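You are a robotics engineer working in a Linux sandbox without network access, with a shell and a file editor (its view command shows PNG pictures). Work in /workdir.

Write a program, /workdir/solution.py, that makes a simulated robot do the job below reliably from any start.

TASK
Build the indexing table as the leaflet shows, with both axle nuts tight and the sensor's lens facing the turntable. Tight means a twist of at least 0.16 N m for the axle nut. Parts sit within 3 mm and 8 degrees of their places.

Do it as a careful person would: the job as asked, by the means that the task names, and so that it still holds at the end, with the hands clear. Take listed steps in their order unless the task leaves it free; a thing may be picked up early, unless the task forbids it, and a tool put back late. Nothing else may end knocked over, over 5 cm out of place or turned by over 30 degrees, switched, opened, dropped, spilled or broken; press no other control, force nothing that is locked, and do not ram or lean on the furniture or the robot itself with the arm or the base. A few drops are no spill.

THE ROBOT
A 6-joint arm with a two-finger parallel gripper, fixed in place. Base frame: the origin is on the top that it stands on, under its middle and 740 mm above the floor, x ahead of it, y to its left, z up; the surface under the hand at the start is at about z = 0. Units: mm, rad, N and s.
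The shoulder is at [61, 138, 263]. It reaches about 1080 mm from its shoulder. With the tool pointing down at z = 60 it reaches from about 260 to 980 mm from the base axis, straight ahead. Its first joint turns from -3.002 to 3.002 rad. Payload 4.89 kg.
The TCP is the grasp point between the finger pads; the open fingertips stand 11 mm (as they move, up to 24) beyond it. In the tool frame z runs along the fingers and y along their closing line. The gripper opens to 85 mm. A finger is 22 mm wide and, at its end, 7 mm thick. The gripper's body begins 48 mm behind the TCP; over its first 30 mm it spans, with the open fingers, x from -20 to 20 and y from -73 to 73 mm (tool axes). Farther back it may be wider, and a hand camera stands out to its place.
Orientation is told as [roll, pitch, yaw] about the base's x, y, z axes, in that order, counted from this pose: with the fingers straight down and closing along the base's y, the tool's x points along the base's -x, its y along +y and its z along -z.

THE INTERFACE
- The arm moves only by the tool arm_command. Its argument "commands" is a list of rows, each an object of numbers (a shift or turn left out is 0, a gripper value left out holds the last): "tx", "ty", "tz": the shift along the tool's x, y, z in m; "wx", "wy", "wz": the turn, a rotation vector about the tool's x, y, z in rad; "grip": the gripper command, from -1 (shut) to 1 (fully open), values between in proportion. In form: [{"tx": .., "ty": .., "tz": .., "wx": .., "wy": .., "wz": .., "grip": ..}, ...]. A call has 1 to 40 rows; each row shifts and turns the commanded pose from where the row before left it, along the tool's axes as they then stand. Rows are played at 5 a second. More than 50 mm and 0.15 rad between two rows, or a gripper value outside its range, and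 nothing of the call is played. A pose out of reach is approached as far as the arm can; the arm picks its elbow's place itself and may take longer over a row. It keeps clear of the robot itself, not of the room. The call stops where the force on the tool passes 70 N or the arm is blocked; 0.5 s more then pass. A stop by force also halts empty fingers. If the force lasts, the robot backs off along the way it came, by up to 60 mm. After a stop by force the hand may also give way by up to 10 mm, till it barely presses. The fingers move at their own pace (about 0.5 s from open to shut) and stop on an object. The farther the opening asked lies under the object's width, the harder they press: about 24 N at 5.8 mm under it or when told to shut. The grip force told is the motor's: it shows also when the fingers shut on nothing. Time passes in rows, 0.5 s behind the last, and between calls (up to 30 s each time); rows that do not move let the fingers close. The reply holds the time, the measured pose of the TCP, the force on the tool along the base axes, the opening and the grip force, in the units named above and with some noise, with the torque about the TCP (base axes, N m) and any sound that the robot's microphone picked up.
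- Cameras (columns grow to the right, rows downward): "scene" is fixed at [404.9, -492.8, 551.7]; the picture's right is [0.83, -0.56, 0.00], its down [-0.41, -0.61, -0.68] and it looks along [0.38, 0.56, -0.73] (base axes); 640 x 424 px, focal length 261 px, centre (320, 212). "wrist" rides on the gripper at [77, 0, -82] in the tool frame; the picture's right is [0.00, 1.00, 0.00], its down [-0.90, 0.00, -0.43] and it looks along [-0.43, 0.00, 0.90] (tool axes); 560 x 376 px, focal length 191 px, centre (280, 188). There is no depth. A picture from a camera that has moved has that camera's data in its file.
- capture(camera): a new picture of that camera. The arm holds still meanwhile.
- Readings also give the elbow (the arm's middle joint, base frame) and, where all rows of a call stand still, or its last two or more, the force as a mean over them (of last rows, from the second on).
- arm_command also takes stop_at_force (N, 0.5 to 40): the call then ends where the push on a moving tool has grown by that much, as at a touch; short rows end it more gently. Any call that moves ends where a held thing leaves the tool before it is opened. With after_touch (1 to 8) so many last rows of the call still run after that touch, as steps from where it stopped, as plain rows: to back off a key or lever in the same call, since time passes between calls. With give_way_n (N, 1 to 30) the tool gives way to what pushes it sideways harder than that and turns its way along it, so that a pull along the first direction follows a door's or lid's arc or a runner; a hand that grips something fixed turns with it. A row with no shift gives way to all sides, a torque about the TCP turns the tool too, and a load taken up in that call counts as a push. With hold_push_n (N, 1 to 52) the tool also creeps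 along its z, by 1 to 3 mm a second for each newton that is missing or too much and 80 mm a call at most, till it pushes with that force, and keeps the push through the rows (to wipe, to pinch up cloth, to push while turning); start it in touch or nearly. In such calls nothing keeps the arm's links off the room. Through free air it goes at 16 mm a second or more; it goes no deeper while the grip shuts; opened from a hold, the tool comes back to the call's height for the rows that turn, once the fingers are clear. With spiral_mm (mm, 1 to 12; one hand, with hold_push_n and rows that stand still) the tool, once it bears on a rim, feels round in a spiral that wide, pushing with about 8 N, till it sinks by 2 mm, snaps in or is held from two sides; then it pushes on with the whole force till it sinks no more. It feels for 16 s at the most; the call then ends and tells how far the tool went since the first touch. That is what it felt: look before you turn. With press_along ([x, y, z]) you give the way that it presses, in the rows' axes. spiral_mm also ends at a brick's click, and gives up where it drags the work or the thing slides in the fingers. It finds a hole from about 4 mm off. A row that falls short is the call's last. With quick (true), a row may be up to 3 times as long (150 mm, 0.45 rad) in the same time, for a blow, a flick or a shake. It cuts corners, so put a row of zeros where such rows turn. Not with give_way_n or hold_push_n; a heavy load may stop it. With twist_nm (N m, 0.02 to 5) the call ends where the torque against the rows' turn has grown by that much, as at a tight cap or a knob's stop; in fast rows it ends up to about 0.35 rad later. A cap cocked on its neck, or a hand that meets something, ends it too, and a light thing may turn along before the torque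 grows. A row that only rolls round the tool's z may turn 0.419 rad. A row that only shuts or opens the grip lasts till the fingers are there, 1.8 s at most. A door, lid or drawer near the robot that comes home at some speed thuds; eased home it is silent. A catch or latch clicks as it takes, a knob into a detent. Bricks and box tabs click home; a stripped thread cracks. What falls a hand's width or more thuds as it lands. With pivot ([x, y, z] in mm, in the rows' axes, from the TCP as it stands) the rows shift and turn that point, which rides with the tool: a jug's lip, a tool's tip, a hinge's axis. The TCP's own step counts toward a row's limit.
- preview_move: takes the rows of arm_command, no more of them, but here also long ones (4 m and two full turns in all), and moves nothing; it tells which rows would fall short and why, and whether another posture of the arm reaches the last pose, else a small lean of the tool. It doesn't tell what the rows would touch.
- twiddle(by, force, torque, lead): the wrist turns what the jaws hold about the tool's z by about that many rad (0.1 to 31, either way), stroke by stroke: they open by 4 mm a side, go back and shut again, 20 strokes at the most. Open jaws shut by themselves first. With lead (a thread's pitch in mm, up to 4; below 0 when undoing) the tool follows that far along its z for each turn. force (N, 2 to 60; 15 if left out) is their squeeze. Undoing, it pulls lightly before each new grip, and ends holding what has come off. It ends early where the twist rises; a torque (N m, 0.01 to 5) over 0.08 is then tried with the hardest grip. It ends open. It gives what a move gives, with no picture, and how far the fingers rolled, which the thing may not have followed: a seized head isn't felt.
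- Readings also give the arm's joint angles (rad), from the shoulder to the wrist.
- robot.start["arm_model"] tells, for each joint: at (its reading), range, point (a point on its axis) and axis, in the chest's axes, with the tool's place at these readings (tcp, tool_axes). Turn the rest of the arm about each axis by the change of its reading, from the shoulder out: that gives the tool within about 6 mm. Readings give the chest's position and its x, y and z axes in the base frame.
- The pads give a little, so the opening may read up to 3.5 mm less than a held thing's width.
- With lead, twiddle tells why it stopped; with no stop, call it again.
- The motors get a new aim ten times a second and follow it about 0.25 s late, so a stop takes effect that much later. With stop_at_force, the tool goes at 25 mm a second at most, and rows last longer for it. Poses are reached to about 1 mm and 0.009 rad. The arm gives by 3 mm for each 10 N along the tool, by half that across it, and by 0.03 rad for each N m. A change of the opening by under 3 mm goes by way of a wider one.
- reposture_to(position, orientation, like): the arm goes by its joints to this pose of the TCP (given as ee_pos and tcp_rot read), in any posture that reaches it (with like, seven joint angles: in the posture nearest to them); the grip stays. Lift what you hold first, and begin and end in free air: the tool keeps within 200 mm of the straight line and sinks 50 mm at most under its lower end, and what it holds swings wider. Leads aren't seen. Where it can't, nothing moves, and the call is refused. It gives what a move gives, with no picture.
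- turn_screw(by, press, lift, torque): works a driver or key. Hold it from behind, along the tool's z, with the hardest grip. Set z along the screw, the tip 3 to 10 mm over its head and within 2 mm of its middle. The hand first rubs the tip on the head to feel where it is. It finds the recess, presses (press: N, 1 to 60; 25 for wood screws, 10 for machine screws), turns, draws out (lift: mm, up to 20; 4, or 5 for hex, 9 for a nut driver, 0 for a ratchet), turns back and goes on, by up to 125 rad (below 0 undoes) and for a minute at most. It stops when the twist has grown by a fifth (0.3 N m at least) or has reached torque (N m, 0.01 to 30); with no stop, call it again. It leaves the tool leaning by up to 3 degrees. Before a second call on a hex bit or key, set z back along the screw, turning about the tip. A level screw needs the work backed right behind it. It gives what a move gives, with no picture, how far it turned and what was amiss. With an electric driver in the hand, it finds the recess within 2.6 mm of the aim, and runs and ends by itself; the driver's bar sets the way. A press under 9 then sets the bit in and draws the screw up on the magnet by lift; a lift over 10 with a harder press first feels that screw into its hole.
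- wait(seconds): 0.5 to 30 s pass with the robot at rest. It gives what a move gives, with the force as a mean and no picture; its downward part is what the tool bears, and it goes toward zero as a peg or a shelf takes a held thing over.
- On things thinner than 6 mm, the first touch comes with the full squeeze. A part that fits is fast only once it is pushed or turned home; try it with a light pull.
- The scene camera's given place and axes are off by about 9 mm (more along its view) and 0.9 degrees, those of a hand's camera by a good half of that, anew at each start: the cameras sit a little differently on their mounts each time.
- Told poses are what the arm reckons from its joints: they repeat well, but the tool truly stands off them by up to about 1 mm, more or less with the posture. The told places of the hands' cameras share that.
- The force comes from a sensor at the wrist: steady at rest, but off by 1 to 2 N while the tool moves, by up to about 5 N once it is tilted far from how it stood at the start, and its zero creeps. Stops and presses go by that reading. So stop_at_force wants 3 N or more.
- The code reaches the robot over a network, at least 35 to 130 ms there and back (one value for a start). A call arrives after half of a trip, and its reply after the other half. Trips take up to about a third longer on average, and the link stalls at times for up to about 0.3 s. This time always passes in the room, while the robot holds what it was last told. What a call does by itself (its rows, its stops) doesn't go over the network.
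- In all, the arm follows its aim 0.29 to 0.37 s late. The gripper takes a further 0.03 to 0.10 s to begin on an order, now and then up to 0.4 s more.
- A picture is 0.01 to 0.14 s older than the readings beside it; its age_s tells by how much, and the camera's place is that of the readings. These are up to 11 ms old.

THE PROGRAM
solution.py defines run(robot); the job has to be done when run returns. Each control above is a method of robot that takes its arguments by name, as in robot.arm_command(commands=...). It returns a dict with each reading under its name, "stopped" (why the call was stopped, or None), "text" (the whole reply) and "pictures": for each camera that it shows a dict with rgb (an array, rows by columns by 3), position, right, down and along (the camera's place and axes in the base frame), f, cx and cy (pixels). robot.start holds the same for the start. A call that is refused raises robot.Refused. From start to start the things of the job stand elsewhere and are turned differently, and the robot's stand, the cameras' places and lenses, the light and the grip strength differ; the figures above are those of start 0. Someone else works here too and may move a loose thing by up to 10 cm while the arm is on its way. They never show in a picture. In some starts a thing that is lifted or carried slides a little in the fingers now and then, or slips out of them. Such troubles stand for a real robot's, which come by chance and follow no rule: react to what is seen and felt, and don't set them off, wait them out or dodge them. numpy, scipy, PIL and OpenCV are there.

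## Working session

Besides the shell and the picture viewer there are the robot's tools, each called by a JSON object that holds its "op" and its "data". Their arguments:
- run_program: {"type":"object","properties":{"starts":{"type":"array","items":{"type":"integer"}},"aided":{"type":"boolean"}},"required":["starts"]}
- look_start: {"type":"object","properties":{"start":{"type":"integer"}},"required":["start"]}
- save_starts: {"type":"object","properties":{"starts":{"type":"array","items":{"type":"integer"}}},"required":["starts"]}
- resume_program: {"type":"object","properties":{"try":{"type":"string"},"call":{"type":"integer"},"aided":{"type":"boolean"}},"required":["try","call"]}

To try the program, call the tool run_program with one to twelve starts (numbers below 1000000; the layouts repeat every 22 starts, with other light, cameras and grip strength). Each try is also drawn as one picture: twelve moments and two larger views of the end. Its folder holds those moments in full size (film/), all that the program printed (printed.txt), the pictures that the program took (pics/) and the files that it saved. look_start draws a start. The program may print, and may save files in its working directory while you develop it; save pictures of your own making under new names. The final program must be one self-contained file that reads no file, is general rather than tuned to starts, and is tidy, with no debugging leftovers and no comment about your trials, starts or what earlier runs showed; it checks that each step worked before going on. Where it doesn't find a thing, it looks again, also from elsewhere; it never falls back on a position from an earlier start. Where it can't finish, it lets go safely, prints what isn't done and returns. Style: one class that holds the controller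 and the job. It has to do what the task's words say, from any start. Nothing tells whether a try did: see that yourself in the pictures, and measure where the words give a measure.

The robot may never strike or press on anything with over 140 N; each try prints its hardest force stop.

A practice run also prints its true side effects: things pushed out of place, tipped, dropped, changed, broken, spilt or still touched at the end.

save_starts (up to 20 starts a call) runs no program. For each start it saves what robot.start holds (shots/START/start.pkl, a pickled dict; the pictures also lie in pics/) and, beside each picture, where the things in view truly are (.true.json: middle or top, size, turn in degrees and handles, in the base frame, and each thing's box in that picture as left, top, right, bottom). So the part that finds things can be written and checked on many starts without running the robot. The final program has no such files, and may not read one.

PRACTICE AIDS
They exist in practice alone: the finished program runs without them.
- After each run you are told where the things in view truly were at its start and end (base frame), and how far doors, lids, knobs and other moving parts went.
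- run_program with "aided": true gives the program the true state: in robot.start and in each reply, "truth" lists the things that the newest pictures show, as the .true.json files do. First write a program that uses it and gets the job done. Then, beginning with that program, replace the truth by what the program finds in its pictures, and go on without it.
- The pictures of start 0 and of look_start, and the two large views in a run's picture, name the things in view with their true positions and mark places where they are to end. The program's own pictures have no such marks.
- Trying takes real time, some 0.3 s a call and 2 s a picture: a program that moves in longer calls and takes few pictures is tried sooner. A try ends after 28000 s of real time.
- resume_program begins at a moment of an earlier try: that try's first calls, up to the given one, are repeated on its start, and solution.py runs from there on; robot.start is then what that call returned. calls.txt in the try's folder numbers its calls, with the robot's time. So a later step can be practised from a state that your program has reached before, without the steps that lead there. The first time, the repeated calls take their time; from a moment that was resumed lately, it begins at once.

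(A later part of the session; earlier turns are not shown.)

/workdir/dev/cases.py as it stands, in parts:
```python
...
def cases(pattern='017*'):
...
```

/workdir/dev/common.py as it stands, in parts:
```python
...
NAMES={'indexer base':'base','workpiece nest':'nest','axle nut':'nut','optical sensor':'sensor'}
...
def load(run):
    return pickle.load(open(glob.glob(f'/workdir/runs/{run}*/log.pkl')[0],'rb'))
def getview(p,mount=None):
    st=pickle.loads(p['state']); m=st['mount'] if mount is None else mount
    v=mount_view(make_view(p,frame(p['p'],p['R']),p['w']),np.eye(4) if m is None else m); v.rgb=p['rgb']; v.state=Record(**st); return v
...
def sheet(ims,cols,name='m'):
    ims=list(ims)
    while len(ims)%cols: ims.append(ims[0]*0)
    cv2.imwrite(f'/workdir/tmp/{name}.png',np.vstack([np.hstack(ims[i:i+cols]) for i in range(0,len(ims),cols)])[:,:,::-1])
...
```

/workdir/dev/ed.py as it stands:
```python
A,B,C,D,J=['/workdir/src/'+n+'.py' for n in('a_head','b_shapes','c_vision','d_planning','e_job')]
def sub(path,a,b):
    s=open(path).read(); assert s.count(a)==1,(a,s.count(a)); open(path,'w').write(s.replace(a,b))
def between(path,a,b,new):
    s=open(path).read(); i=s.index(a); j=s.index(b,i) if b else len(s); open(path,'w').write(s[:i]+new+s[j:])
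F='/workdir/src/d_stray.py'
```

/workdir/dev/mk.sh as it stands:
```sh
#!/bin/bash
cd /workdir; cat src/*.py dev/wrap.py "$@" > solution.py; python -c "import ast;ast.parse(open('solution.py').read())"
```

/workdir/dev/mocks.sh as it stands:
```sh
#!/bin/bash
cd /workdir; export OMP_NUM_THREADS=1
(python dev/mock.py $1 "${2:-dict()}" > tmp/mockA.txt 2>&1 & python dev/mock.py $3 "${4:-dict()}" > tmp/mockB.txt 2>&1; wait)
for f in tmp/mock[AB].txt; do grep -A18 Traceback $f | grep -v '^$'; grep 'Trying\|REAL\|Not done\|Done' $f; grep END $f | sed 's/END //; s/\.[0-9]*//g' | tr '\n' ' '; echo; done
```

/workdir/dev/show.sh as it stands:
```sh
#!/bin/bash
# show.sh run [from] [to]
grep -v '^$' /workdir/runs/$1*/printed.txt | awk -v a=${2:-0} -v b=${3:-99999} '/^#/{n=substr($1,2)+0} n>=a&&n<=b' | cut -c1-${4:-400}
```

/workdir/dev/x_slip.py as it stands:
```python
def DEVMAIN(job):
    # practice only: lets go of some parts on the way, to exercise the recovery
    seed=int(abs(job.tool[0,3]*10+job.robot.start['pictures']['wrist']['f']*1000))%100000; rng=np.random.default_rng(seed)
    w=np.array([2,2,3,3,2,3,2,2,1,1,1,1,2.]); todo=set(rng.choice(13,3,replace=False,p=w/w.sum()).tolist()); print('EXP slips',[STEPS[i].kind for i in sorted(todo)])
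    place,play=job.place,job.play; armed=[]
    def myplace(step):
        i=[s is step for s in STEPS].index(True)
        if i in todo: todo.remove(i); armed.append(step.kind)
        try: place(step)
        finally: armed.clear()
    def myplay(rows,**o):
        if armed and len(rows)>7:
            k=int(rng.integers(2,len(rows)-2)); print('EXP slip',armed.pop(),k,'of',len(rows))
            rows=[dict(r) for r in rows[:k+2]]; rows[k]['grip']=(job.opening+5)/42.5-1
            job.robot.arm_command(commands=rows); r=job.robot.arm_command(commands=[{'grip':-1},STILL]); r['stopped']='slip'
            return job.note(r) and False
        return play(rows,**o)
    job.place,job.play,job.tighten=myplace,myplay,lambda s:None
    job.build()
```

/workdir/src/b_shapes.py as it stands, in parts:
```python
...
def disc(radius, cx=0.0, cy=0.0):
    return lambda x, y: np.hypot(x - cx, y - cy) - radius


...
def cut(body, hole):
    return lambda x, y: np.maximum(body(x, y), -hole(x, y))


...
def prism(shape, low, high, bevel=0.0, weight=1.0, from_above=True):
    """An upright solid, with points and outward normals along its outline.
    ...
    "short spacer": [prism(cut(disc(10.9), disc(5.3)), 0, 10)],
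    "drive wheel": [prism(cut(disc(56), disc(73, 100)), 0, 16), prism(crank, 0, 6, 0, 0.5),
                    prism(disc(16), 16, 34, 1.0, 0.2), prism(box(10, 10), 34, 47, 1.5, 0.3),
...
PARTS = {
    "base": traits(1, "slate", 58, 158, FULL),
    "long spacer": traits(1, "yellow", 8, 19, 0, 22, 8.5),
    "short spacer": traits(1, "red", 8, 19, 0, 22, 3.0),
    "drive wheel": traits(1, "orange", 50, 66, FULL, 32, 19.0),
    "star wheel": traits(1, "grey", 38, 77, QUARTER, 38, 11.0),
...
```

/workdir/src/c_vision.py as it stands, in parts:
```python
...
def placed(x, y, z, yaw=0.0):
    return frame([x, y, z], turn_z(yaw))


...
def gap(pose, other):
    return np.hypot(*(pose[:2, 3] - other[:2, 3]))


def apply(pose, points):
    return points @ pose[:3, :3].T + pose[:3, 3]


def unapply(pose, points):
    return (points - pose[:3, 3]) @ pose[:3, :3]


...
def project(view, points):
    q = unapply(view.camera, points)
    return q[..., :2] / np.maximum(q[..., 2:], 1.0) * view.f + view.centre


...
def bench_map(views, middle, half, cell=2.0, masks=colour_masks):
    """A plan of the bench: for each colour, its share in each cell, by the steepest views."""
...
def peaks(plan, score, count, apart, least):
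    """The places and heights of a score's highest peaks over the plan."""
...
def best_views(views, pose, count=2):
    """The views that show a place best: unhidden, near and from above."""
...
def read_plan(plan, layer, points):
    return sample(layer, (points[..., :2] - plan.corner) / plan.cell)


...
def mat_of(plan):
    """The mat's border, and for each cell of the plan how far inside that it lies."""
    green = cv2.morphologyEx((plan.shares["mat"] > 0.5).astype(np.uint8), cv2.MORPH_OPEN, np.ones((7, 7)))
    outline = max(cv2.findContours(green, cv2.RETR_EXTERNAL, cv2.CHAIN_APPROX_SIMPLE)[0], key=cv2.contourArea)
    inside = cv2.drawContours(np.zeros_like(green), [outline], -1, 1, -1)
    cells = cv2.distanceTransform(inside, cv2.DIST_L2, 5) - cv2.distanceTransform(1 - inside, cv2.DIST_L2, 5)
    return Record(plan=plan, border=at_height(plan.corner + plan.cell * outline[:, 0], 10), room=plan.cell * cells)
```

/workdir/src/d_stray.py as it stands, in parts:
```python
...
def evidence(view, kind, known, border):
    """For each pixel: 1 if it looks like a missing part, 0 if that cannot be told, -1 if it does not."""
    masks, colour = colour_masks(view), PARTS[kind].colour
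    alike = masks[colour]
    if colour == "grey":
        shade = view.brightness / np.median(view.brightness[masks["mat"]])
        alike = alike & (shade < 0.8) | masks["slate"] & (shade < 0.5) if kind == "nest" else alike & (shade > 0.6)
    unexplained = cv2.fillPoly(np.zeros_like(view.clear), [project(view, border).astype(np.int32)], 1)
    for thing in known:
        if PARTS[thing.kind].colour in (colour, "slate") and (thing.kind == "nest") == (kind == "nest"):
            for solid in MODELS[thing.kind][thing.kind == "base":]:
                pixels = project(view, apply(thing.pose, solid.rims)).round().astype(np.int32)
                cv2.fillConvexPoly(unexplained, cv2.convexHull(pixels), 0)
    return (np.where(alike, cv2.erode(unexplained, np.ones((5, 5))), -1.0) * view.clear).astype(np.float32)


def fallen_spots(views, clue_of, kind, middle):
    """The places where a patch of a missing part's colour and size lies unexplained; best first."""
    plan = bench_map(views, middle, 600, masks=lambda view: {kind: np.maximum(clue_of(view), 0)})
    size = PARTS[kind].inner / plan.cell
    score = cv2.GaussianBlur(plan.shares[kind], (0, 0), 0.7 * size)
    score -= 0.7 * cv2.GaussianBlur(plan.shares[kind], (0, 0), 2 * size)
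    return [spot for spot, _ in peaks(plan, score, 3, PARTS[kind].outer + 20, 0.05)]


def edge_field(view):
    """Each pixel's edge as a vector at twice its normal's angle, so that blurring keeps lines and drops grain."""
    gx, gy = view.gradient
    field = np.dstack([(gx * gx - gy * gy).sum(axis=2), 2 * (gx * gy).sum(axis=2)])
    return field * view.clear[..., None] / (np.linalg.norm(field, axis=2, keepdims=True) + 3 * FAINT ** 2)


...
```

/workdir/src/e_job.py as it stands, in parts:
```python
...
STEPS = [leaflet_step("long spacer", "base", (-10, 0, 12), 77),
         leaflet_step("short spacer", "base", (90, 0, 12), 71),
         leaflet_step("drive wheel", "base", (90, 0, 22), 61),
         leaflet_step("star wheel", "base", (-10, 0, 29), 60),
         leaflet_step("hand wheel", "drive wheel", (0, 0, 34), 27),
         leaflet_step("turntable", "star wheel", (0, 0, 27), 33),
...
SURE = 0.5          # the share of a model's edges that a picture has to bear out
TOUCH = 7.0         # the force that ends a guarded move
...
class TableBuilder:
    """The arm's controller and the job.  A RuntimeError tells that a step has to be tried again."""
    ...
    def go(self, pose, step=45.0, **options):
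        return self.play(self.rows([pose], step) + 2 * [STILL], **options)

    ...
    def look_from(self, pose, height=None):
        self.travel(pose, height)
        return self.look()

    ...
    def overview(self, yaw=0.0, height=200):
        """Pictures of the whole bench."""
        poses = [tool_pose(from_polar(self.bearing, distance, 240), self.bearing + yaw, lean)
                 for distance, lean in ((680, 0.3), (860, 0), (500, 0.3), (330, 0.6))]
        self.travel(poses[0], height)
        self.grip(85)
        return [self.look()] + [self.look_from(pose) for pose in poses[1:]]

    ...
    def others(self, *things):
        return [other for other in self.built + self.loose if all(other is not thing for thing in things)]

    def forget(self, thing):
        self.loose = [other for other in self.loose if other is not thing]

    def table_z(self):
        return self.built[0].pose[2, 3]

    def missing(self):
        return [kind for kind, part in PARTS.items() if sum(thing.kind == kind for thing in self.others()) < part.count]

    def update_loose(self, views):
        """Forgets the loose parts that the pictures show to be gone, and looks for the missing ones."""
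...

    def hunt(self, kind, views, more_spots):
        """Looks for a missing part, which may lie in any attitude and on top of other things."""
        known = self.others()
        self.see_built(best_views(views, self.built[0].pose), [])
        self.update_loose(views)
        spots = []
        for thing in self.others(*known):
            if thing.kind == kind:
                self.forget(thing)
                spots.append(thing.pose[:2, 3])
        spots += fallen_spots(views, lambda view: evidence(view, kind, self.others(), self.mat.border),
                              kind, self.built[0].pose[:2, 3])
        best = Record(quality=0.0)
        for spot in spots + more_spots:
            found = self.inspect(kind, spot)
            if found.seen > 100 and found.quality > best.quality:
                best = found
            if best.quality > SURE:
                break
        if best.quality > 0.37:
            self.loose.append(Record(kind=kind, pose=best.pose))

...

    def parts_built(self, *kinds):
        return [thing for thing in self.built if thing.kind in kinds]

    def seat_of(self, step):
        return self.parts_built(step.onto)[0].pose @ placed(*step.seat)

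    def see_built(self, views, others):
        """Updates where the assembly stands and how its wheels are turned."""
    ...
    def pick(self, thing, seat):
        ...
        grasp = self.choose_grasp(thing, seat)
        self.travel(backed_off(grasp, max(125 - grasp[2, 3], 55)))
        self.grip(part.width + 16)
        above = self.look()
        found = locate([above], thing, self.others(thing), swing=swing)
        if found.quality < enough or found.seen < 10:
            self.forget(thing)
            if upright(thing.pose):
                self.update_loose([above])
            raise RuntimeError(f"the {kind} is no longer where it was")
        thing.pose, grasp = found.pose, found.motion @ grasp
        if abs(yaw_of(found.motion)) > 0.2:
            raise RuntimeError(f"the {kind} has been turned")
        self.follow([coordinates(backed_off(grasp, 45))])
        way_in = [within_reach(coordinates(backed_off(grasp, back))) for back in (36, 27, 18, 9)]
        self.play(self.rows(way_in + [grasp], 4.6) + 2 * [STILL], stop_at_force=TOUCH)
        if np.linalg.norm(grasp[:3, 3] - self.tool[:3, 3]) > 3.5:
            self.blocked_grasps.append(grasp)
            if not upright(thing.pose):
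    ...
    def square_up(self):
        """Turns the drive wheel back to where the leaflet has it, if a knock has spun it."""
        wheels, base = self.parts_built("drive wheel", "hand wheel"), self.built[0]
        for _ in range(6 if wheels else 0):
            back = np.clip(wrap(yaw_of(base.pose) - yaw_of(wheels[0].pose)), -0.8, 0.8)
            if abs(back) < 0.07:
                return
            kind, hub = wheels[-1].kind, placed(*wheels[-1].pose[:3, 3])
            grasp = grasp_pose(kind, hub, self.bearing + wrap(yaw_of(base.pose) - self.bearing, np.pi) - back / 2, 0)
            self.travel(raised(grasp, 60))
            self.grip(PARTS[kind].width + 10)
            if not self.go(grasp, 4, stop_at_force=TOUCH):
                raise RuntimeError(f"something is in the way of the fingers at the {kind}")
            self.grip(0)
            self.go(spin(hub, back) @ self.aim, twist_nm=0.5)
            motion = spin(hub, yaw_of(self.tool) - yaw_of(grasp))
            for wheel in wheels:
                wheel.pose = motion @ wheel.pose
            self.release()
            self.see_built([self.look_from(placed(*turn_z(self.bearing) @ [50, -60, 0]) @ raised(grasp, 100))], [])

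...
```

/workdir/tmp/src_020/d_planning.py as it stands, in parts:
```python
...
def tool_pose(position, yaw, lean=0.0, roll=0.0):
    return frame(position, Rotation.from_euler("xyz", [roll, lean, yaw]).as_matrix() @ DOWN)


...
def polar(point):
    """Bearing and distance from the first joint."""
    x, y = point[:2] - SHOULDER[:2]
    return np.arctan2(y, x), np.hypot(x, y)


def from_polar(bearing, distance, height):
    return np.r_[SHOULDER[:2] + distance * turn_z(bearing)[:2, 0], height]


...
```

View /workdir/tmp/m.png

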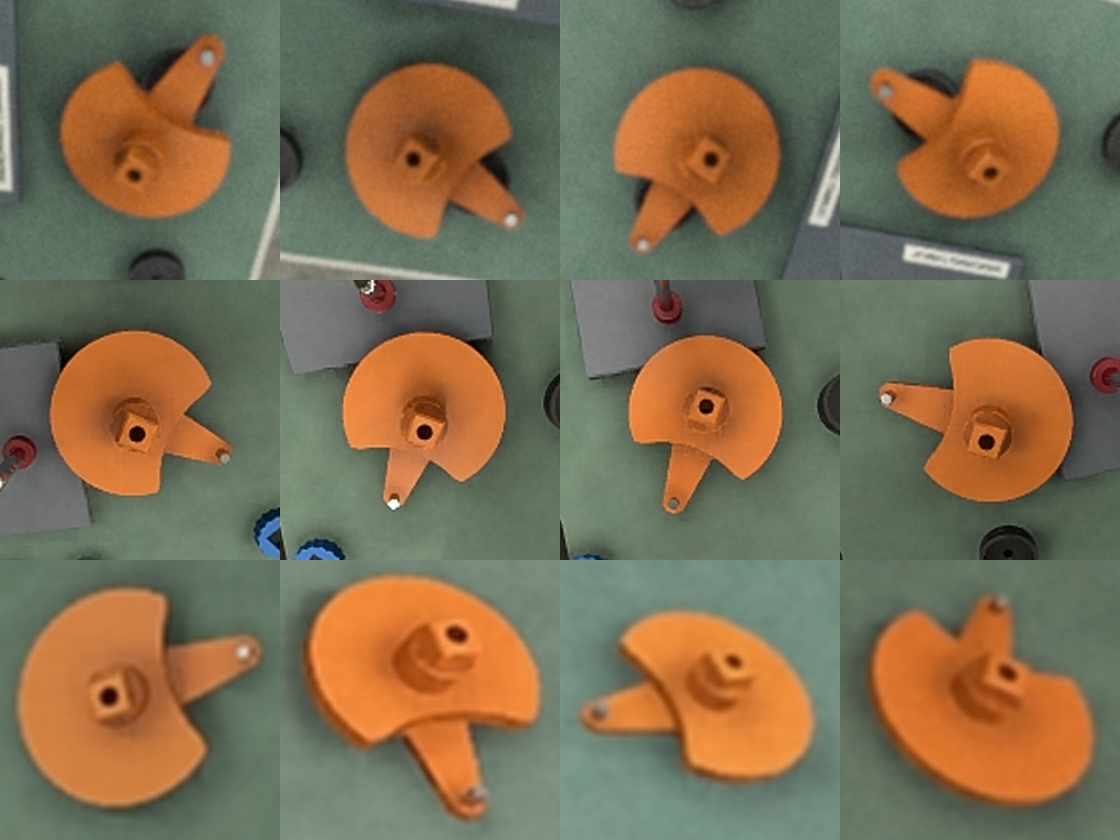

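```bash
cd /workdir && cat dev/spoteval.py; python - <<'E'
exec(open('dev/ed.py').read())
sub(B,'''prism(cut(disc(56), disc(73, 100)), 0, 16), prism(crank, 0, 6, 0, 0.5),''','''prism(cut(disc(56), disc(73, 100)), 6, 16), prism(crank, 0, 6, 0, 0.5), prism(disc(20), 0, 6, 0, 0),''')
sub(F,'''if PARTS[thing.kind].colour in (colour, "slate") and (thing.kind == "nest") == (kind == "nest"):''','''if thing.kind == kind or kind != "nest" and PARTS[thing.kind].colour in (colour, "slate"):''')
E
cat > tmp/n37.py <<'E'
exec(open('/workdir/dev/common.py').read())
L=load('022_start37'); idx=[i for i,p in enumerate(L) if 'overview' in p['name'] and 213<p['call']<258]
st=getview(L[idx[0]]).state; known=st.built+st.loose
mat=mat_of(bench_map([getview(p,st.mount) for p in L[:10]],from_polar(st.bearing,520,0),600))
ims=[]
for k in (0,4):
    V=[getview(L[i]) for i in idx[k:k+4]]
    print(fallen_spots(V,lambda v:evidence(v,'nut',known,mat.border),'nut',st.built[0].pose[:2,3]))
    v=V[0]; e=evidence(v,'nut',known,mat.border); im=v.rgb.copy(); im[e>0]=(255,0,255); cv2.polylines(im,[project(v,mat.border).astype(np.int32)],True,(255,255,0)); ims+=[v.rgb,im]
sheet(ims,2)
E
python tmp/n37.py
```

```text
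exec(open('/workdir/dev/common.py').read())
C=pickle.load(open('/workdir/tmp/cases.pkl','rb')); out=[]; BB={}; ims=[]
for i,c in enumerate(C):
    O=[getview(p) for p in c.over]; st=O[0].state; known=st.built+st.loose; mid=from_polar(st.bearing,520,0); r=c.name.split('/')[0]
    if r not in BB:
        plan=bench_map([getview(p,st.mount) for p in pickle.load(open(f'runs/017_start{r}/log.pkl','rb'))[:10]],mid,600); BB[r]=at_height(plan.corner+plan.cell*mat_outline(plan)[:,0],10)
    S=fallen_spots(O,lambda v:evidence(v,c.kind,known,BB[r]),c.kind,mid); D=[int(np.hypot(*(s-c.at[:2]))) for s in S]
    if not D or D[0]>25:
        out.append(f"{i} {c.kind[:5]} {D}"); v=best_views(O,placed(*c.at),1)[0]; e=evidence(v,c.kind,known,BB[r]); im=v.rgb.copy(); im[e>0]=(255,0,255)
        cv2.polylines(im,[project(v,BB[r]).astype('int32')],True,(0,255,255)); cv2.circle(im,tuple(project(v,c.at[None])[0].astype(int).tolist()),25,(255,0,0)); cv2.putText(im,str(i),(5,30),0,1,(255,255,0),2); ims.append(cv2.resize(im,(373,250),interpolation=cv2.INTER_AREA))
print('; '.join(out)); sheet(ims,4)
[array([203.59, 647.78]), array([265.59, 551.78]), array([-146.41,  311.78])]
[array([-138.41,  811.78]), array([-82.41, 799.78]), array([265.59, 587.78])]
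```

View /workdir/tmp/m.png

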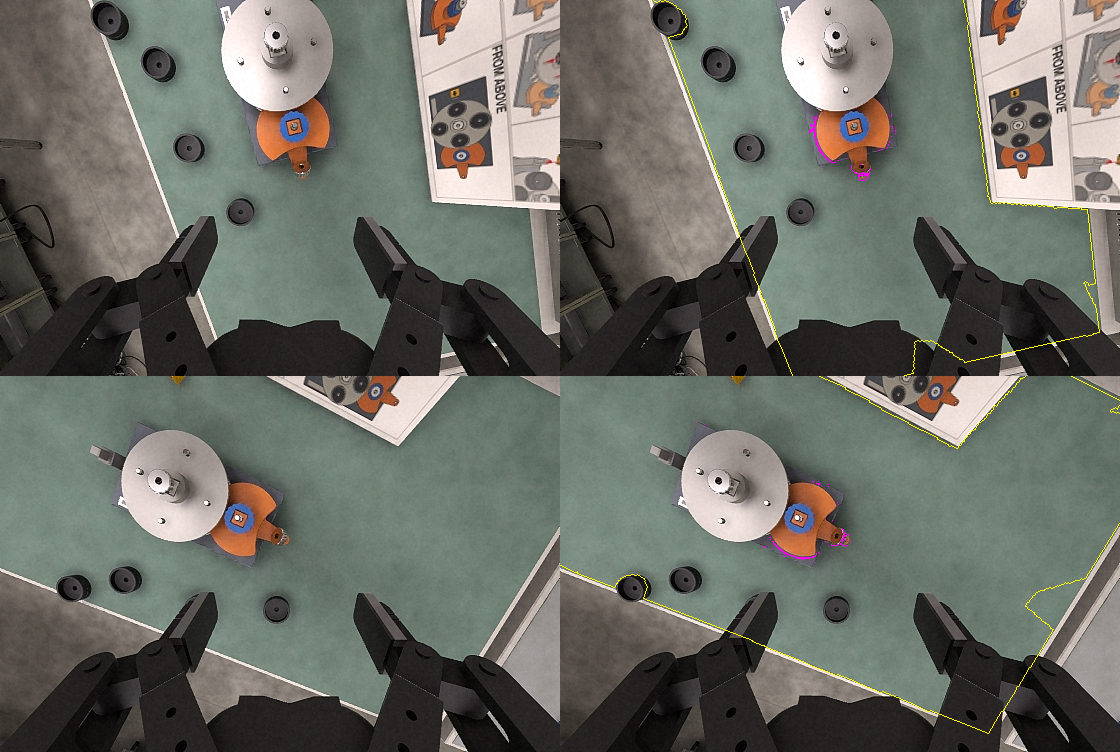

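```bash
cd /workdir && python - <<'E'
exec(open('dev/ed.py').read())
between(J,'    def inspect(','        clues = [','''    def clear_bearing(self, bearing):
        """The nearest bearing along which the hand keeps off the leaflet."""
        bearings = np.linspace(bearing, self.bearing, 30)
        rays = np.array([[from_polar(each, distance, 0) for distance in range(350, 760, 20)] for each in bearings])
        return bearings[np.minimum(read_plan(self.mat.plan, self.mat.room, rays).min(axis=1), 20).argmax()]

    def inspect(self, kind, spot):
        """Looks from four sides how a part lies near a spot."""
        (bearing, distance), height = polar(spot), 100 + 1.4 * PARTS[kind].outer
        bearing = self.clear_bearing(bearing)
        views = [self.look_from(tool_pose(from_polar(bearing, max(distance + out, 300), height), bearing + yaw, lean))
                 for yaw, out, lean in ((-1.5, 0, 0), (0, 0, 0.1), (0, 100, 0.5), (1.5, 0, 0))]
''')
E
cat > tmp/cb.py <<'E'
exec(open('/workdir/dev/common.py').read())
ims=[]
for r in ['022_start37','021_start22','021_start32','021_start27']:
    L=load(r); st=getview(L[12]).state
    mat=mat_of(bench_map([getview(p,st.mount) for p in L[:10]],from_polar(st.bearing,520,0),600))
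    j=TableBuilder.__new__(TableBuilder); j.mat=mat; j.bearing=st.bearing
    im=np.dstack([(mat.room>0)*90,mat.plan.shares['mat']*160,0*mat.room]).astype(np.uint8).copy(); px=lambda p:((p[:2]-mat.plan.corner)/2).astype(int).tolist()
    for b in (j.clear_bearing(st.bearing-.8),st.bearing,j.clear_bearing(st.bearing+.8)): cv2.line(im,px(from_polar(b,0,0)),px(from_polar(b,900,0)),(255,255,255))
    for p in L[:10]:
        for t in (p['truth']['things'] if isinstance(p['truth'],dict) else p['truth']):
            if t['name']=='leaflet': lf=t
    P=placed(*lf['centre'],np.radians(lf['yaw'])); s=np.array(lf['size'])/2
    cv2.polylines(im,[np.array([px(apply(P,np.array([a*s[0],b*s[1],0]))) for a,b in((1,1),(1,-1),(-1,-1),(-1,1))])],True,(0,200,255),2)
    ims.append(cv2.resize(im,(400,400),interpolation=cv2.INTER_AREA))
print(lf); sheet(ims,4)
E
python tmp/cb.py
```

```text
{'name': 'leaflet', 'centre': [-196.0, 432.0, 133.0], 'size': [420.0, 193.0, 265.0], 'yaw': 92.0, 'tilt': 0, 'foot_top_z': [0.0, 265.0]}
```

View /workdir/tmp/m.png

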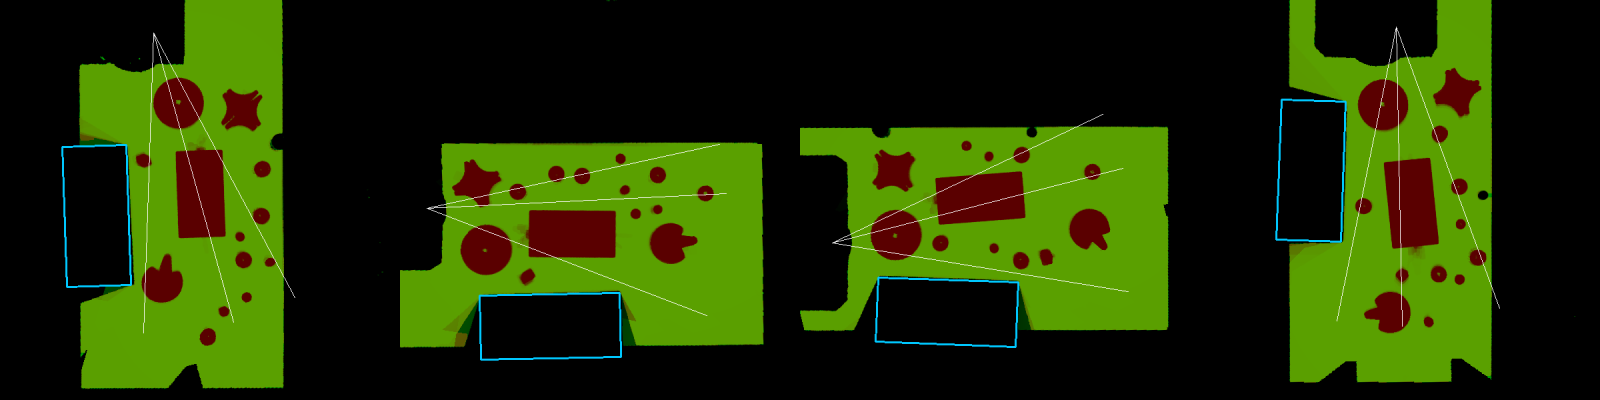

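```bash
cd /workdir && python - <<'E'
exec(open('dev/ed.py').read())
between(J,'    def clear_bearing(','        views = [self.look_from(tool_pose(from_polar(bearing, max','''    def clear_of_leaflet(self, spot):
        """The nearest place in the strip of open mat that runs along the base."""
        base = self.built[0].pose
        along, across, _ = unapply(base, np.r_[spot, 0])
        sides = np.linspace(across, 0, 30)
        lines = apply(base, np.array([[(x, y, 0) for x in range(-180, 181, 20)] for y in sides]))
        room = read_plan(self.mat.plan, self.mat.room, lines).min(axis=1)
        return apply(base, np.array([along, sides[np.minimum(room, 25).argmax()], 0]))

    def inspect(self, kind, spot):
        """Looks from four sides how a part lies near a spot."""
        (bearing, distance), height = polar(self.clear_of_leaflet(spot)), 100 + 1.4 * PARTS[kind].outer
''')
between(F,'def fallen_spots','def edge_field','''def fallen_spots(views, clue_of, kind, lost_at):
    """The places where a patch of a missing part's colour and size lies unexplained; likeliest first."""
    plan = bench_map(views, lost_at, 750, masks=lambda view: {kind: np.maximum(clue_of(view), 0)})
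    size = PARTS[kind].inner / plan.cell
    score = cv2.GaussianBlur(plan.shares[kind], (0, 0), 0.7 * size)
    score -= 0.7 * cv2.GaussianBlur(plan.shares[kind], (0, 0), 2 * size)
    found = peaks(plan, score, 8, PARTS[kind].outer + 20, 0.04)
    return [spot for spot, _ in sorted(found, key=lambda peak: np.hypot(*(peak[0] - lost_at)) / 250 - np.log(peak[1]))]


''')
between(J,'    def hunt(','    def parts_built','''    def hunt(self, kind):
        """Looks for a missing part, which may lie in any attitude and on top of other things."""
        lost_at, tried, best = self.tool[:2, 3], [], Record(quality=0.0)
        for yaw in (0.0, -0.9, 0.7):
            views, known = self.overview(yaw), self.others()
            self.see_built(best_views(views, self.built[0].pose), [])
            self.update_loose(views)
            new = [thing for thing in self.others(*known) if thing.kind == kind]
            self.forget(*new)
            spots = [thing.pose[:2, 3] for thing in new]
            spots += fallen_spots(views, lambda view: evidence(view, kind, self.others(), self.mat.border), kind, lost_at)[:3]
            if yaw:  # it may not stand out from what it lies on
                spots += [self.seat_of(step)[:2, 3] for step in STEPS[6:] if self.parts_built(step.onto)]
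            for spot in spots:
                if best.quality < SURE and all(np.linalg.norm(spot - other) > 15 for other in tried):
                    tried.append(spot)
                    found = self.inspect(kind, spot)
                    best = found if found.seen > 100 and found.quality > best.quality else best
            if best.quality > 0.37:
                self.loose.append(Record(kind=kind, pose=best.pose))
                return

    def find(self, step):
        """The loose part to take for a step.  One that is missing or has fallen comes first."""
        if step.kind in self.missing():
            self.hunt(step.kind)
        found = [thing for thing in self.loose if thing.kind == step.kind]
        if not found:
            raise LookupError(f"the {step.kind} is not to be seen")
        return min(found, key=lambda thing: (thing.pose[2, 3] < self.table_z() + 4, gap(thing.pose, self.seat_of(step))))

''')
sub(J,'''    def forget(self, thing):
        self.loose = [other for other in self.loose if other is not thing]
''','''    def forget(self, *things):
        self.loose = self.others(*things, *self.built)
''')
sub(J,'''                self.update_loose([above])
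''','''                self.update_loose([above])
                self.forget(*(other for other in self.loose if gap(other.pose, thing.pose) < 6))
''')
sub(J,'''placed(*wheels[-1].pose[:3, 3])
''','''placed(*wheels[-1].pose[:3, 3] + [0, 0, 4])
''')
sub(J,'''            if not self.go(grasp, 4, stop_at_force=TOUCH):
''','''            self.go(grasp, 4, stop_at_force=TOUCH)
            if self.tool[2, 3] > grasp[2, 3] + 3:
''')
E
python - <<'E'
import pickle,sys
sys.argv=['x']
exec(open('/workdir/dev/common.py').read())
C=pickle.load(open('/workdir/tmp/cases.pkl','rb'))[:65]
for r in ['022_start26','022_start36','022_start38','022_start33']:
    L=load(r); I=[i for i,p in enumerate(L) if 'inspect' in p['name']]
    for i,kind in {'022_start38':[(I[0],'long spacer')],'022_start33':[(I[0],'drive wheel'),(I[8],'star wheel')]}.get(r,[(I[0],'drive wheel')]):
        T=[t for t in L[i+1]['truth'] if NAMES.get(t['name'],t['name'])==kind][0]
        C.append(Record(name=r,kind=kind,tilt=T['tilt'],at=np.array(T['centre']),yaw=T['yaw'],over=L[i-4:i],close=L[i:i+4]))
pickle.dump(C,open('/workdir/tmp/cases.pkl','wb')); print(len(C))
E
time OMP_NUM_THREADS=1 python dev/strayeval.py 0 14 19 27 40 63 65 66 67 68 69; K="drive wheel" timeout 500 python dev/regress.py tmp/src_020 $(ls runs | grep '^021'); dev/show.sh 022_start38 40 56 170 | grep FIT
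```

```text
70

ok 11 of 11 q [0.52 0.76 0.77 0.8  0.88 0.9  0.91 0.91 0.91 0.92] dt [0.33 0.39 0.39 0.4  0.43 0.43 0.48 0.51 0.6  0.76]
seen [238.2  488.68 496.15 497.14 497.53 500.06 501.69 502.94 503.42 503.62 521.29]
drive wheel   10 qmean [0.86 0.87 0.87] qmin [0.77 0.77 0.77] max [0.01 0.01 0.   0.   0.53 0.53]
0.9706616401672363 0.8493177890777588 6.675127983093262
    FIT see_built base q0.91 n373 [200.26 509.23 -0.47 y89.7 t0.0] d[ 0.06  0.47 -0.01] dy-0.0 TRUE [200.00 509.00 0.00 y90.0 t0.0] 0
    FIT still_there nest q0.59 n98 [333.35 574.86 -0.46 y-0.0 t0.0] d[-0.23  0.41  0.  ] dy0.0 TRUE [333.00 575.00 0.00 y-39.0 t0.0] 0
    FIT still_there nut q0.91 n47 [399.54 841.31 -0.46 y-0.0 t0.0] d[-0.25 -0.02 -0.  ] dy0.0 TRUE [400.00 842.00 0.00 y160.0 t0.0] 0
    FIT still_there short spacer q0.94 n54 [136.57 887.13 -0.46 y0.0 t0.0] d[-0.03  0.02 -0.  ] dy0.0 TRUE [136.00 887.00 0.00 y-59.0 t0.0] 0
    FIT still_there nest q0.67 n101 [331.17 379.54 -0.46 y0.0 t0.0] d[-0.31 -0.02  0.  ] dy0.0 TRUE [332.00 380.00 0.00 y162.0 t0.0] 0
    FIT still_there star wheel q0.92 n127 [340.39 253.08 -0.46 y1.1 t0.0] d[ 0.07  0.34 -0.  ] dy0.1 TRUE [341.00 253.00 0.00 y91.0 t0.0] 0
    FIT still_there nest q0.73 n102 [75.09 535.43 -0.46 y0.0 t0.0] d[-0.17  0.12  0.  ] dy0.0 TRUE [75.00 536.00 0.00 y-65.0 t0.0] 0
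    FIT still_there turntable q0.91 n175 [123.12 205.01 -0.46 y6.4 t0.0] d[-0.07 -0.22 -0.  ] dy0.1 TRUE [123.00 205.00 0.00 y96.0 t0.0] 0
    FIT still_there nut q0.82 n46 [383.41 786.21 -0.46 y0.0 t0.0] d[0.03 0.36 0.  ] dy0.0 TRUE [383.00 787.00 0.00 y2.0 t0.0] 0
    FIT still_there hand wheel q0.91 n68 [315.11 897.21 -0.46 y13.3 t0.0] d[-0.12 -0.04  0.  ] dy0.0 TRUE [315.00 898.00 0.00 y103.0 t0.0] 0
    FIT still_there sensor q0.74 n52 [208.74 326.93 -0.46 y-110.5 t0.0] d[ 0.38  0.39 -0.  ] dy1.4 TRUE [208.75 326.85 0.00 y-112.0 t0.0] 0
    FIT still_there nest q0.77 n102 [411.82 542.26 -0.46 y-0.0 t0.0] d[0.11 0.23 0.  ] dy0.0 TRUE [412.00 543.00 0.00 y102.0 t0.0] 0
    FIT still_there drive wheel q0.89 n124 [137.26 761.17 -0.46 y-119.5 t0.0] d[-0.09  0.04 -0.  ] dy0.0 TRUE [136.53 760.97 0.00 y-119.0 t0.0] 0
    FIT inspect long spacer q0.52 n238 [260.45 723.00 10.38 y-129.0 t90.0] d[ 0.18  7.77 10.86] dy-129.0 TRUE [260.00 715.00 -4.00 y-180.0 t0.0] 90
    FIT pick long spacer q0.66 n50 [260.31 722.78 10.38 y-129.0 t90.0] d[-0.14 -0.22 -0.  ] dy0.0 TRUE [260.00 715.00 -4.00 y-180.0 t0.0] 90
    FIT pick long spacer q0.73 n97 [260.61 722.93 10.49 y-128.9 t90.0] d[0.31 0.15 0.11] dy0.1 TRUE [260.00 715.00 -4.00 y-180.0 t0.0] 90
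    FIT pick long spacer q0.76 n47 [260.61 722.93 10.49 y-128.8 t90.0] d[0.31 0.15 0.11] dy0.1 TRUE [260.00 715.00 -4.00 y-180.0 t0.0] 90
real	1m42.798s
user	3m18.116s
sys	0m1.609s
```

```bash
cd /workdir && dev/mk.sh && dev/mocks.sh 3 "{3:drop(lambda s: placed(250,750,0,1))}" 8 "{}" 2>&1 | grep -v "^base" ; dev/mk.sh dev/x_slip.py
```

```text
Trying again: the drive wheel has slipped out of the fingers.
Done: the indexing table is built.
REAL 60.90289783477783 calls 319
Done: the indexing table is built.
REAL 41.456664085388184 calls 275
```

{"op": "run_program", "data": {"starts": [37,40,41,42,43,44,45,46], "aided": true}}

```text
start 37: the program ran to its end; ended at 731 s after 391 calls; force stops 0; side effects: none; picture: runs/023_start37/film.png
truly, at the start (base frame, mm): indexer base middle [200.0, 482.0, 45.0], turned 88.0 degrees; short spacer middle [320.0, 612.0, 5.0], turned 177.0 degrees; long spacer middle [408.0, 687.0, 9.0], turned -91.0 degrees; drive wheel middle [88.0, 737.0, 24.0], turned -81.0 degrees; star wheel middle [325.0, 227.0, 23.0], turned 93.0 degrees; turntable middle [134.0, 208.0, 10.0], turned 108.0 degrees; hand wheel middle [222.0, 912.0, 7.0], turned 154.0 degrees; workpiece nest middle [381.0, 548.0, 8.0], turned -116.0 degrees; workpiece nest middle [384.0, 409.0, 8.0], turned 99.0 degrees; workpiece nest middle [329.0, 680.0, 8.0], turned 8.0 degrees; workpiece nest middle [435.0, 327.0, 8.0], turned 107.0 degrees; optical sensor middle [30.0, 384.0, 14.0], turned 161.0 degrees; axle nut middle [270.0, 835.0, 7.0], turned 114.0 degrees; axle nut middle [338.0, 792.0, 7.0], turned 19.0 degrees
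truly, at the end (base frame, mm): indexer base middle [200.0, 482.0, 45.0], turned 88.0 degrees; drive wheel middle [203.0, 583.0, 46.0], turned 88.0 degrees; turntable middle [199.0, 472.0, 66.0], turned 88.0 degrees; hand wheel middle [202.0, 572.0, 63.0], turned 178.0 degrees; workpiece nest middle [201.0, 522.0, 70.0], turned -87.0 degrees; workpiece nest middle [249.0, 471.0, 70.0], turned 82.0 degrees; workpiece nest middle [149.0, 474.0, 70.0], turned -53.0 degrees; workpiece nest middle [197.0, 423.0, 70.0], turned 1.0 degrees; optical sensor middle [196.0, 372.0, 76.0], turned 88.0 degrees; axle nut middle [203.0, 572.0, 86.0], turned 109.0 degrees; axle nut middle [199.0, 472.0, 92.0], turned 17.0 degrees; leaflet middle [-111.0, 549.0, 133.0], turned 88.0 degrees

start 40: the program ran to its end; ended at 688 s after 305 calls; force stops 0; side effects: ix nut0 on the floor; picture: runs/023_start40/film.png
truly, at the start (base frame, mm): indexer base middle [520.0, 82.0, 45.0], turned 5.0 degrees; short spacer middle [451.0, 232.0, 5.0], turned -50.0 degrees; long spacer middle [781.0, -43.0, 9.0], turned -94.0 degrees; drive wheel middle [832.0, 98.0, 24.0], turned -14.0 degrees; star wheel middle [250.0, -68.0, 23.0], turned 10.0 degrees; turntable middle [233.0, 162.0, 10.0], turned 23.0 degrees; hand wheel middle [721.0, -111.0, 7.0], turned 16.0 degrees; workpiece nest middle [380.0, -91.0, 8.0], turned 160.0 degrees; workpiece nest middle [632.0, -44.0, 8.0], turned -163.0 degrees; workpiece nest middle [533.0, -62.0, 8.0], turned 162.0 degrees; workpiece nest middle [621.0, -119.0, 8.0], turned -95.0 degrees; optical sensor middle [588.0, 238.0, 14.0], turned 38.0 degrees; axle nut middle [836.0, -52.0, 7.0], turned 79.0 degrees; axle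 nut middle [705.0, -11.0, 7.0], turned -60.0 degrees; leaflet middle [509.0, 389.0, 133.0], turned 4.0 degrees
truly, at the end (base frame, mm): indexer base middle [520.0, 82.0, 45.0], turned 5.0 degrees; drive wheel middle [621.0, 92.0, 46.0], turned 5.0 degrees; star wheel middle [510.0, 81.0, 52.0], turned 6.0 degrees; turntable middle [510.0, 82.0, 66.0], turned 6.0 degrees; hand wheel middle [609.0, 91.0, 63.0], turned 95.0 degrees; workpiece nest middle [380.0, -91.0, 8.0], turned 160.0 degrees; workpiece nest middle [632.0, -44.0, 8.0], turned -163.0 degrees; workpiece nest middle [533.0, -62.0, 8.0], turned 162.0 degrees; workpiece nest middle [621.0, -119.0, 8.0], turned -95.0 degrees; optical sensor middle [588.0, 238.0, 14.0], turned 38.0 degrees; axle nut middle [1062.0, 24.0, -733.0], turned 78.0 degrees; axle nut middle [510.0, 81.0, 92.0], turned -55.0 degrees; leaflet middle [509.0, 389.0, 133.0], turned 4.0 degrees

start 41: the program ran to its end; ended at 848 s after 436 calls; force stops 0; side effects: none; picture: runs/023_start41/film.png
truly, at the start (base frame, mm): indexer base middle [110.0, 488.0, 45.0], turned -86.0 degrees; short spacer middle [384.0, 859.0, 5.0], turned 176.0 degrees; long spacer middle [422.0, 741.0, 9.0], turned -23.0 degrees; drive wheel middle [166.0, 741.0, 24.0], turned 128.0 degrees; star wheel middle [311.0, 176.0, 23.0], turned 95.0 degrees; turntable middle [148.0, 184.0, 10.0], turned 94.0 degrees; hand wheel middle [396.0, 802.0, 7.0], turned -73.0 degrees; workpiece nest middle [435.0, 405.0, 8.0], turned 2.0 degrees; workpiece nest middle [308.0, 538.0, 8.0], turned 95.0 degrees; workpiece nest middle [322.0, 346.0, 8.0], turned -23.0 degrees; workpiece nest middle [396.0, 676.0, 8.0], turned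 -60.0 degrees; optical sensor middle [344.0, 453.0, 14.0], turned 131.0 degrees; axle nut middle [286.0, 854.0, 7.0], turned 160.0 degrees; axle nut middle [327.0, 611.0, 7.0], turned 48.0 degrees
truly, at the end (base frame, mm): indexer base middle [110.0, 488.0, 45.0], turned -86.0 degrees; drive wheel middle [117.0, 387.0, 46.0], turned -87.0 degrees; star wheel middle [110.0, 498.0, 52.0], turned -177.0 degrees; turntable middle [110.0, 498.0, 66.0], turned 94.0 degrees; hand wheel middle [117.0, 398.0, 63.0], turned -87.0 degrees; workpiece nest middle [113.0, 449.0, 70.0], turned -99.0 degrees; workpiece nest middle [160.0, 501.0, 70.0], turned 85.0 degrees; workpiece nest middle [107.0, 548.0, 70.0], turned 26.0 degrees; workpiece nest middle [60.0, 495.0, 70.0], turned -140.0 degrees; optical sensor middle [103.0, 598.0, 76.0], turned -85.0 degrees; axle nut middle [116.0, 398.0, 86.0], turned 149.0 degrees; axle nut middle [110.0, 498.0, 92.0], turned -67.0 degrees; leaflet middle [-114.0, 446.0, 133.0], turned 88.0 degrees

start 42: the program ran to its end; ended at 976 s after 501 calls; force stops 0; side effects: none; picture: runs/023_start42/film.png
truly, at the start (base frame, mm): indexer base middle [479.0, 19.0, 45.0], turned 0.0 degrees; short spacer middle [764.0, -78.0, 5.0], turned -33.0 degrees; long spacer middle [467.0, -116.0, 9.0], turned -102.0 degrees; drive wheel middle [767.0, 142.0, 24.0], turned -92.0 degrees; star wheel middle [200.0, -114.0, 23.0], turned 22.0 degrees; turntable middle [199.0, 98.0, 10.0], turned 6.0 degrees; hand wheel middle [834.0, -14.0, 7.0], turned -51.0 degrees; workpiece nest middle [398.0, -131.0, 8.0], turned 179.0 degrees; workpiece nest middle [564.0, -122.0, 8.0], turned 62.0 degrees; workpiece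 nest middle [708.0, 9.0, 8.0], turned 98.0 degrees; workpiece nest middle [587.0, 152.0, 8.0], turned -154.0 degrees; optical sensor middle [660.0, 125.0, 14.0], turned -127.0 degrees; axle nut middle [853.0, -94.0, 7.0], turned -110.0 degrees; axle nut middle [723.0, -152.0, 7.0], turned 96.0 degrees
truly, at the end (base frame, mm): indexer base middle [479.0, 19.0, 45.0], turned 0.0 degrees; drive wheel middle [580.0, 19.0, 46.0], turned 0.0 degrees; star wheel middle [469.0, 19.0, 52.0], turned 90.0 degrees; turntable middle [469.0, 18.0, 66.0], turned 0.0 degrees; hand wheel middle [569.0, 19.0, 63.0], turned -90.0 degrees; workpiece nest middle [469.0, -31.0, 70.0], turned 179.0 degrees; workpiece nest middle [519.0, 18.0, 70.0], turned 59.0 degrees; workpiece nest middle [469.0, 68.0, 70.0], turned 25.0 degrees; workpiece nest middle [419.0, 19.0, 70.0], turned -169.0 degrees; optical sensor middle [368.0, 18.0, 76.0], turned 0.0 degrees; axle nut middle [569.0, 19.0, 86.0], turned -110.0 degrees; axle nut middle [469.0, 19.0, 92.0], turned 120.0 degrees; leaflet middle [531.0, 343.0, 133.0], turned 2.0 degrees

start 43: the program ran to its end; ended at 806 s after 425 calls; force stops 0; side effects: none; picture: runs/023_start43/film.png
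truly, at the start (base frame, mm): indexer base middle [488.0, 65.0, 45.0], turned 1.0 degrees; short spacer middle [636.0, -55.0, 5.0], turned -90.0 degrees; long spacer middle [662.0, 119.0, 9.0], turned 6.0 degrees; drive wheel middle [867.0, 220.0, 24.0], turned -162.0 degrees; star wheel middle [225.0, -45.0, 23.0], turned 24.0 degrees; turntable middle [212.0, 164.0, 10.0], turned 28.0 degrees; hand wheel middle [805.0, 39.0, 7.0], turned 65.0 degrees; workpiece nest middle [347.0, -105.0, 8.0], turned 176.0 degrees; workpiece nest middle [451.0, -78.0, 8.0], turned -161.0 degrees; workpiece nest middle [852.0, -64.0, 8.0], turned 48.0 degrees; workpiece nest middle [729.0, -19.0, 8.0], turned 174.0 degrees; optical sensor middle [674.0, 72.0, 14.0], turned -96.0 degrees; axle nut middle [637.0, -122.0, 7.0], turned 46.0 degrees; axle nut middle [629.0, 227.0, 7.0], turned 39.0 degrees
truly, at the end (base frame, mm): indexer base middle [489.0, 65.0, 45.0], turned 1.0 degrees; drive wheel middle [590.0, 65.0, 46.0], turned 0.0 degrees; star wheel middle [479.0, 64.0, 52.0], turned 0.0 degrees; turntable middle [479.0, 64.0, 66.0], turned 0.0 degrees; hand wheel middle [578.0, 66.0, 63.0], turned 90.0 degrees; workpiece nest middle [479.0, 115.0, 70.0], turned 176.0 degrees; workpiece nest middle [529.0, 64.0, 70.0], turned -117.0 degrees; workpiece nest middle [429.0, 65.0, 70.0], turned 49.0 degrees; workpiece nest middle [479.0, 15.0, 70.0], turned 99.0 degrees; optical sensor middle [378.0, 64.0, 76.0], turned 0.0 degrees; axle nut middle [578.0, 65.0, 86.0], turned 136.0 degrees; axle nut middle [479.0, 64.0, 92.0], turned 101.0 degrees

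start 44: the program ran to its end; ended at 677 s after 380 calls; force stops 0; side effects: none; picture: runs/023_start44/film.png
truly, at the start (base frame, mm): indexer base middle [495.0, 74.0, 45.0], turned 1.0 degrees; short spacer middle [752.0, 1.0, 5.0], turned 55.0 degrees; long spacer middle [654.0, -58.0, 9.0], turned 27.0 degrees; drive wheel middle [802.0, 101.0, 24.0], turned -4.0 degrees; star wheel middle [207.0, -80.0, 23.0], turned 26.0 degrees; turntable middle [234.0, 122.0, 10.0], turned 17.0 degrees; hand wheel middle [896.0, -47.0, 7.0], turned 68.0 degrees; workpiece nest middle [449.0, -105.0, 8.0], turned -10.0 degrees; workpiece nest middle [333.0, -53.0, 8.0], turned -176.0 degrees; workpiece nest middle [752.0, -102.0, 8.0], turned -170.0 degrees; workpiece nest middle [526.0, -99.0, 8.0], turned -159.0 degrees; optical sensor middle [364.0, 199.0, 14.0], turned -31.0 degrees; axle nut middle [641.0, -151.0, 7.0], turned 38.0 degrees; axle nut middle [686.0, 14.0, 7.0], turned -105.0 degrees
truly, at the end (base frame, mm): indexer base middle [495.0, 74.0, 45.0], turned 1.0 degrees; drive wheel middle [597.0, 75.0, 46.0], turned 1.0 degrees; star wheel middle [486.0, 74.0, 52.0], turned 90.0 degrees; turntable middle [485.0, 74.0, 66.0], turned 0.0 degrees; hand wheel middle [585.0, 75.0, 63.0], turned 91.0 degrees; workpiece nest middle [486.0, 124.0, 70.0], turned -143.0 degrees; workpiece nest middle [485.0, 24.0, 70.0], turned 154.0 degrees; workpiece nest middle [436.0, 74.0, 70.0], turned -160.0 degrees; workpiece nest middle [535.0, 74.0, 70.0], turned -144.0 degrees; optical sensor middle [385.0, 73.0, 76.0], turned 0.0 degrees; axle nut middle [585.0, 75.0, 86.0], turned 53.0 degrees; axle nut middle [485.0, 74.0,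 92.0], turned -105.0 degrees; leaflet middle [431.0, 353.0, 133.0], turned -1.0 degrees

start 45: the program ran to its end; ended at 736 s after 388 calls; force stops 0; side effects: none; picture: runs/023_start45/film.png
truly, at the start (base frame, mm): indexer base middle [105.0, 480.0, 45.0], turned 90.0 degrees; short spacer middle [208.0, 844.0, 5.0], turned 128.0 degrees; long spacer middle [249.0, 667.0, 9.0], turned 26.0 degrees; drive wheel middle [12.0, 744.0, 24.0], turned 132.0 degrees; star wheel middle [268.0, 208.0, 23.0], turned 96.0 degrees; turntable middle [23.0, 233.0, 10.0], turned 108.0 degrees; hand wheel middle [288.0, 868.0, 7.0], turned -18.0 degrees; workpiece nest middle [298.0, 503.0, 8.0], turned 95.0 degrees; workpiece nest middle [-44.0, 457.0, 8.0], turned 13.0 degrees; workpiece nest middle [320.0, 599.0, 8.0], turned -73.0 degrees; workpiece nest middle [109.0, 881.0, 8.0], turned -168.0 degrees; optical sensor middle [208.0, 615.0, 14.0], turned -115.0 degrees; axle nut middle [158.0, 789.0, 7.0], turned 112.0 degrees; axle nut middle [154.0, 680.0, 7.0], turned -72.0 degrees; leaflet middle [-203.0, 461.0, 133.0], turned 86.0 degrees
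truly, at the end (base frame, mm): indexer base middle [105.0, 480.0, 45.0], turned 90.0 degrees; drive wheel middle [105.0, 581.0, 46.0], turned 90.0 degrees; star wheel middle [106.0, 470.0, 52.0], turned -180.0 degrees; turntable middle [105.0, 470.0, 66.0], turned -179.0 degrees; hand wheel middle [105.0, 570.0, 63.0], turned 0.0 degrees; workpiece nest middle [156.0, 471.0, 70.0], turned 81.0 degrees; workpiece nest middle [106.0, 421.0, 70.0], turned -85.0 degrees; workpiece nest middle [56.0, 470.0, 70.0], turned -72.0 degrees; workpiece nest middle [104.0, 521.0, 70.0], turned -167.0 degrees; optical sensor middle [105.0, 370.0, 76.0], turned 90.0 degrees; axle nut middle [105.0, 570.0, 86.0], turned 112.0 degrees; axle nut middle [105.0, 470.0, 92.0], turned -87.0 degrees; leaflet middle [-203.0, 461.0, 133.0], turned 86.0 degrees

start 46: the program ran to its end; ended at 793 s after 363 calls; force stops 0; side effects: none; picture: runs/023_start46/film.png
truly, at the start (base frame, mm): indexer base middle [205.0, 480.0, 45.0], turned 90.0 degrees; short spacer middle [318.0, 869.0, 5.0], turned 31.0 degrees; long spacer middle [357.0, 540.0, 9.0], turned -87.0 degrees; drive wheel middle [49.0, 822.0, 24.0], turned 14.0 degrees; star wheel middle [331.0, 251.0, 23.0], turned 121.0 degrees; turntable middle [129.0, 208.0, 10.0], turned 109.0 degrees; hand wheel middle [194.0, 727.0, 7.0], turned -96.0 degrees; workpiece nest middle [408.0, 443.0, 8.0], turned -4.0 degrees; workpiece nest middle [69.0, 362.0, 8.0], turned 51.0 degrees; workpiece nest middle [366.0, 375.0, 8.0], turned -95.0 degrees; workpiece nest middle [405.0, 670.0, 8.0], turned 114.0 degrees; optical sensor middle [67.0, 513.0, 14.0], turned 64.0 degrees; axle nut middle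 [244.0, 790.0, 7.0], turned -20.0 degrees; axle nut middle [345.0, 790.0, 7.0], turned 157.0 degrees; leaflet middle [-100.0, 433.0, 133.0], turned 92.0 degrees
truly, at the end (base frame, mm): indexer base middle [205.0, 480.0, 45.0], turned 90.0 degrees; short spacer middle [205.0, 570.0, 17.0], turned 32.0 degrees; long spacer middle [205.0, 470.0, 21.0], turned -72.0 degrees; drive wheel middle [167.0, 491.0, 35.0], turned -88.0 degrees; star wheel middle [331.0, 251.0, 23.0], turned 121.0 degrees; turntable middle [129.0, 208.0, 10.0], turned 109.0 degrees; hand wheel middle [194.0, 727.0, 7.0], turned -96.0 degrees; workpiece nest middle [408.0, 443.0, 8.0], turned -4.0 degrees; workpiece nest middle [69.0, 362.0, 8.0], turned 51.0 degrees; workpiece nest middle [366.0, 375.0, 8.0], turned -95.0 degrees; workpiece nest middle [405.0, 670.0, 8.0], turned 114.0 degrees; optical sensor middle [67.0, 513.0, 14.0], turned 64.0 degrees; axle nut middle [244.0, 790.0, 7.0], turned -20.0 degrees; axle nut middle [345.0, 790.0, 7.0], turned 157.0 degrees; leaflet middle [-100.0, 433.0, 133.0], turned 92.0 degrees
```

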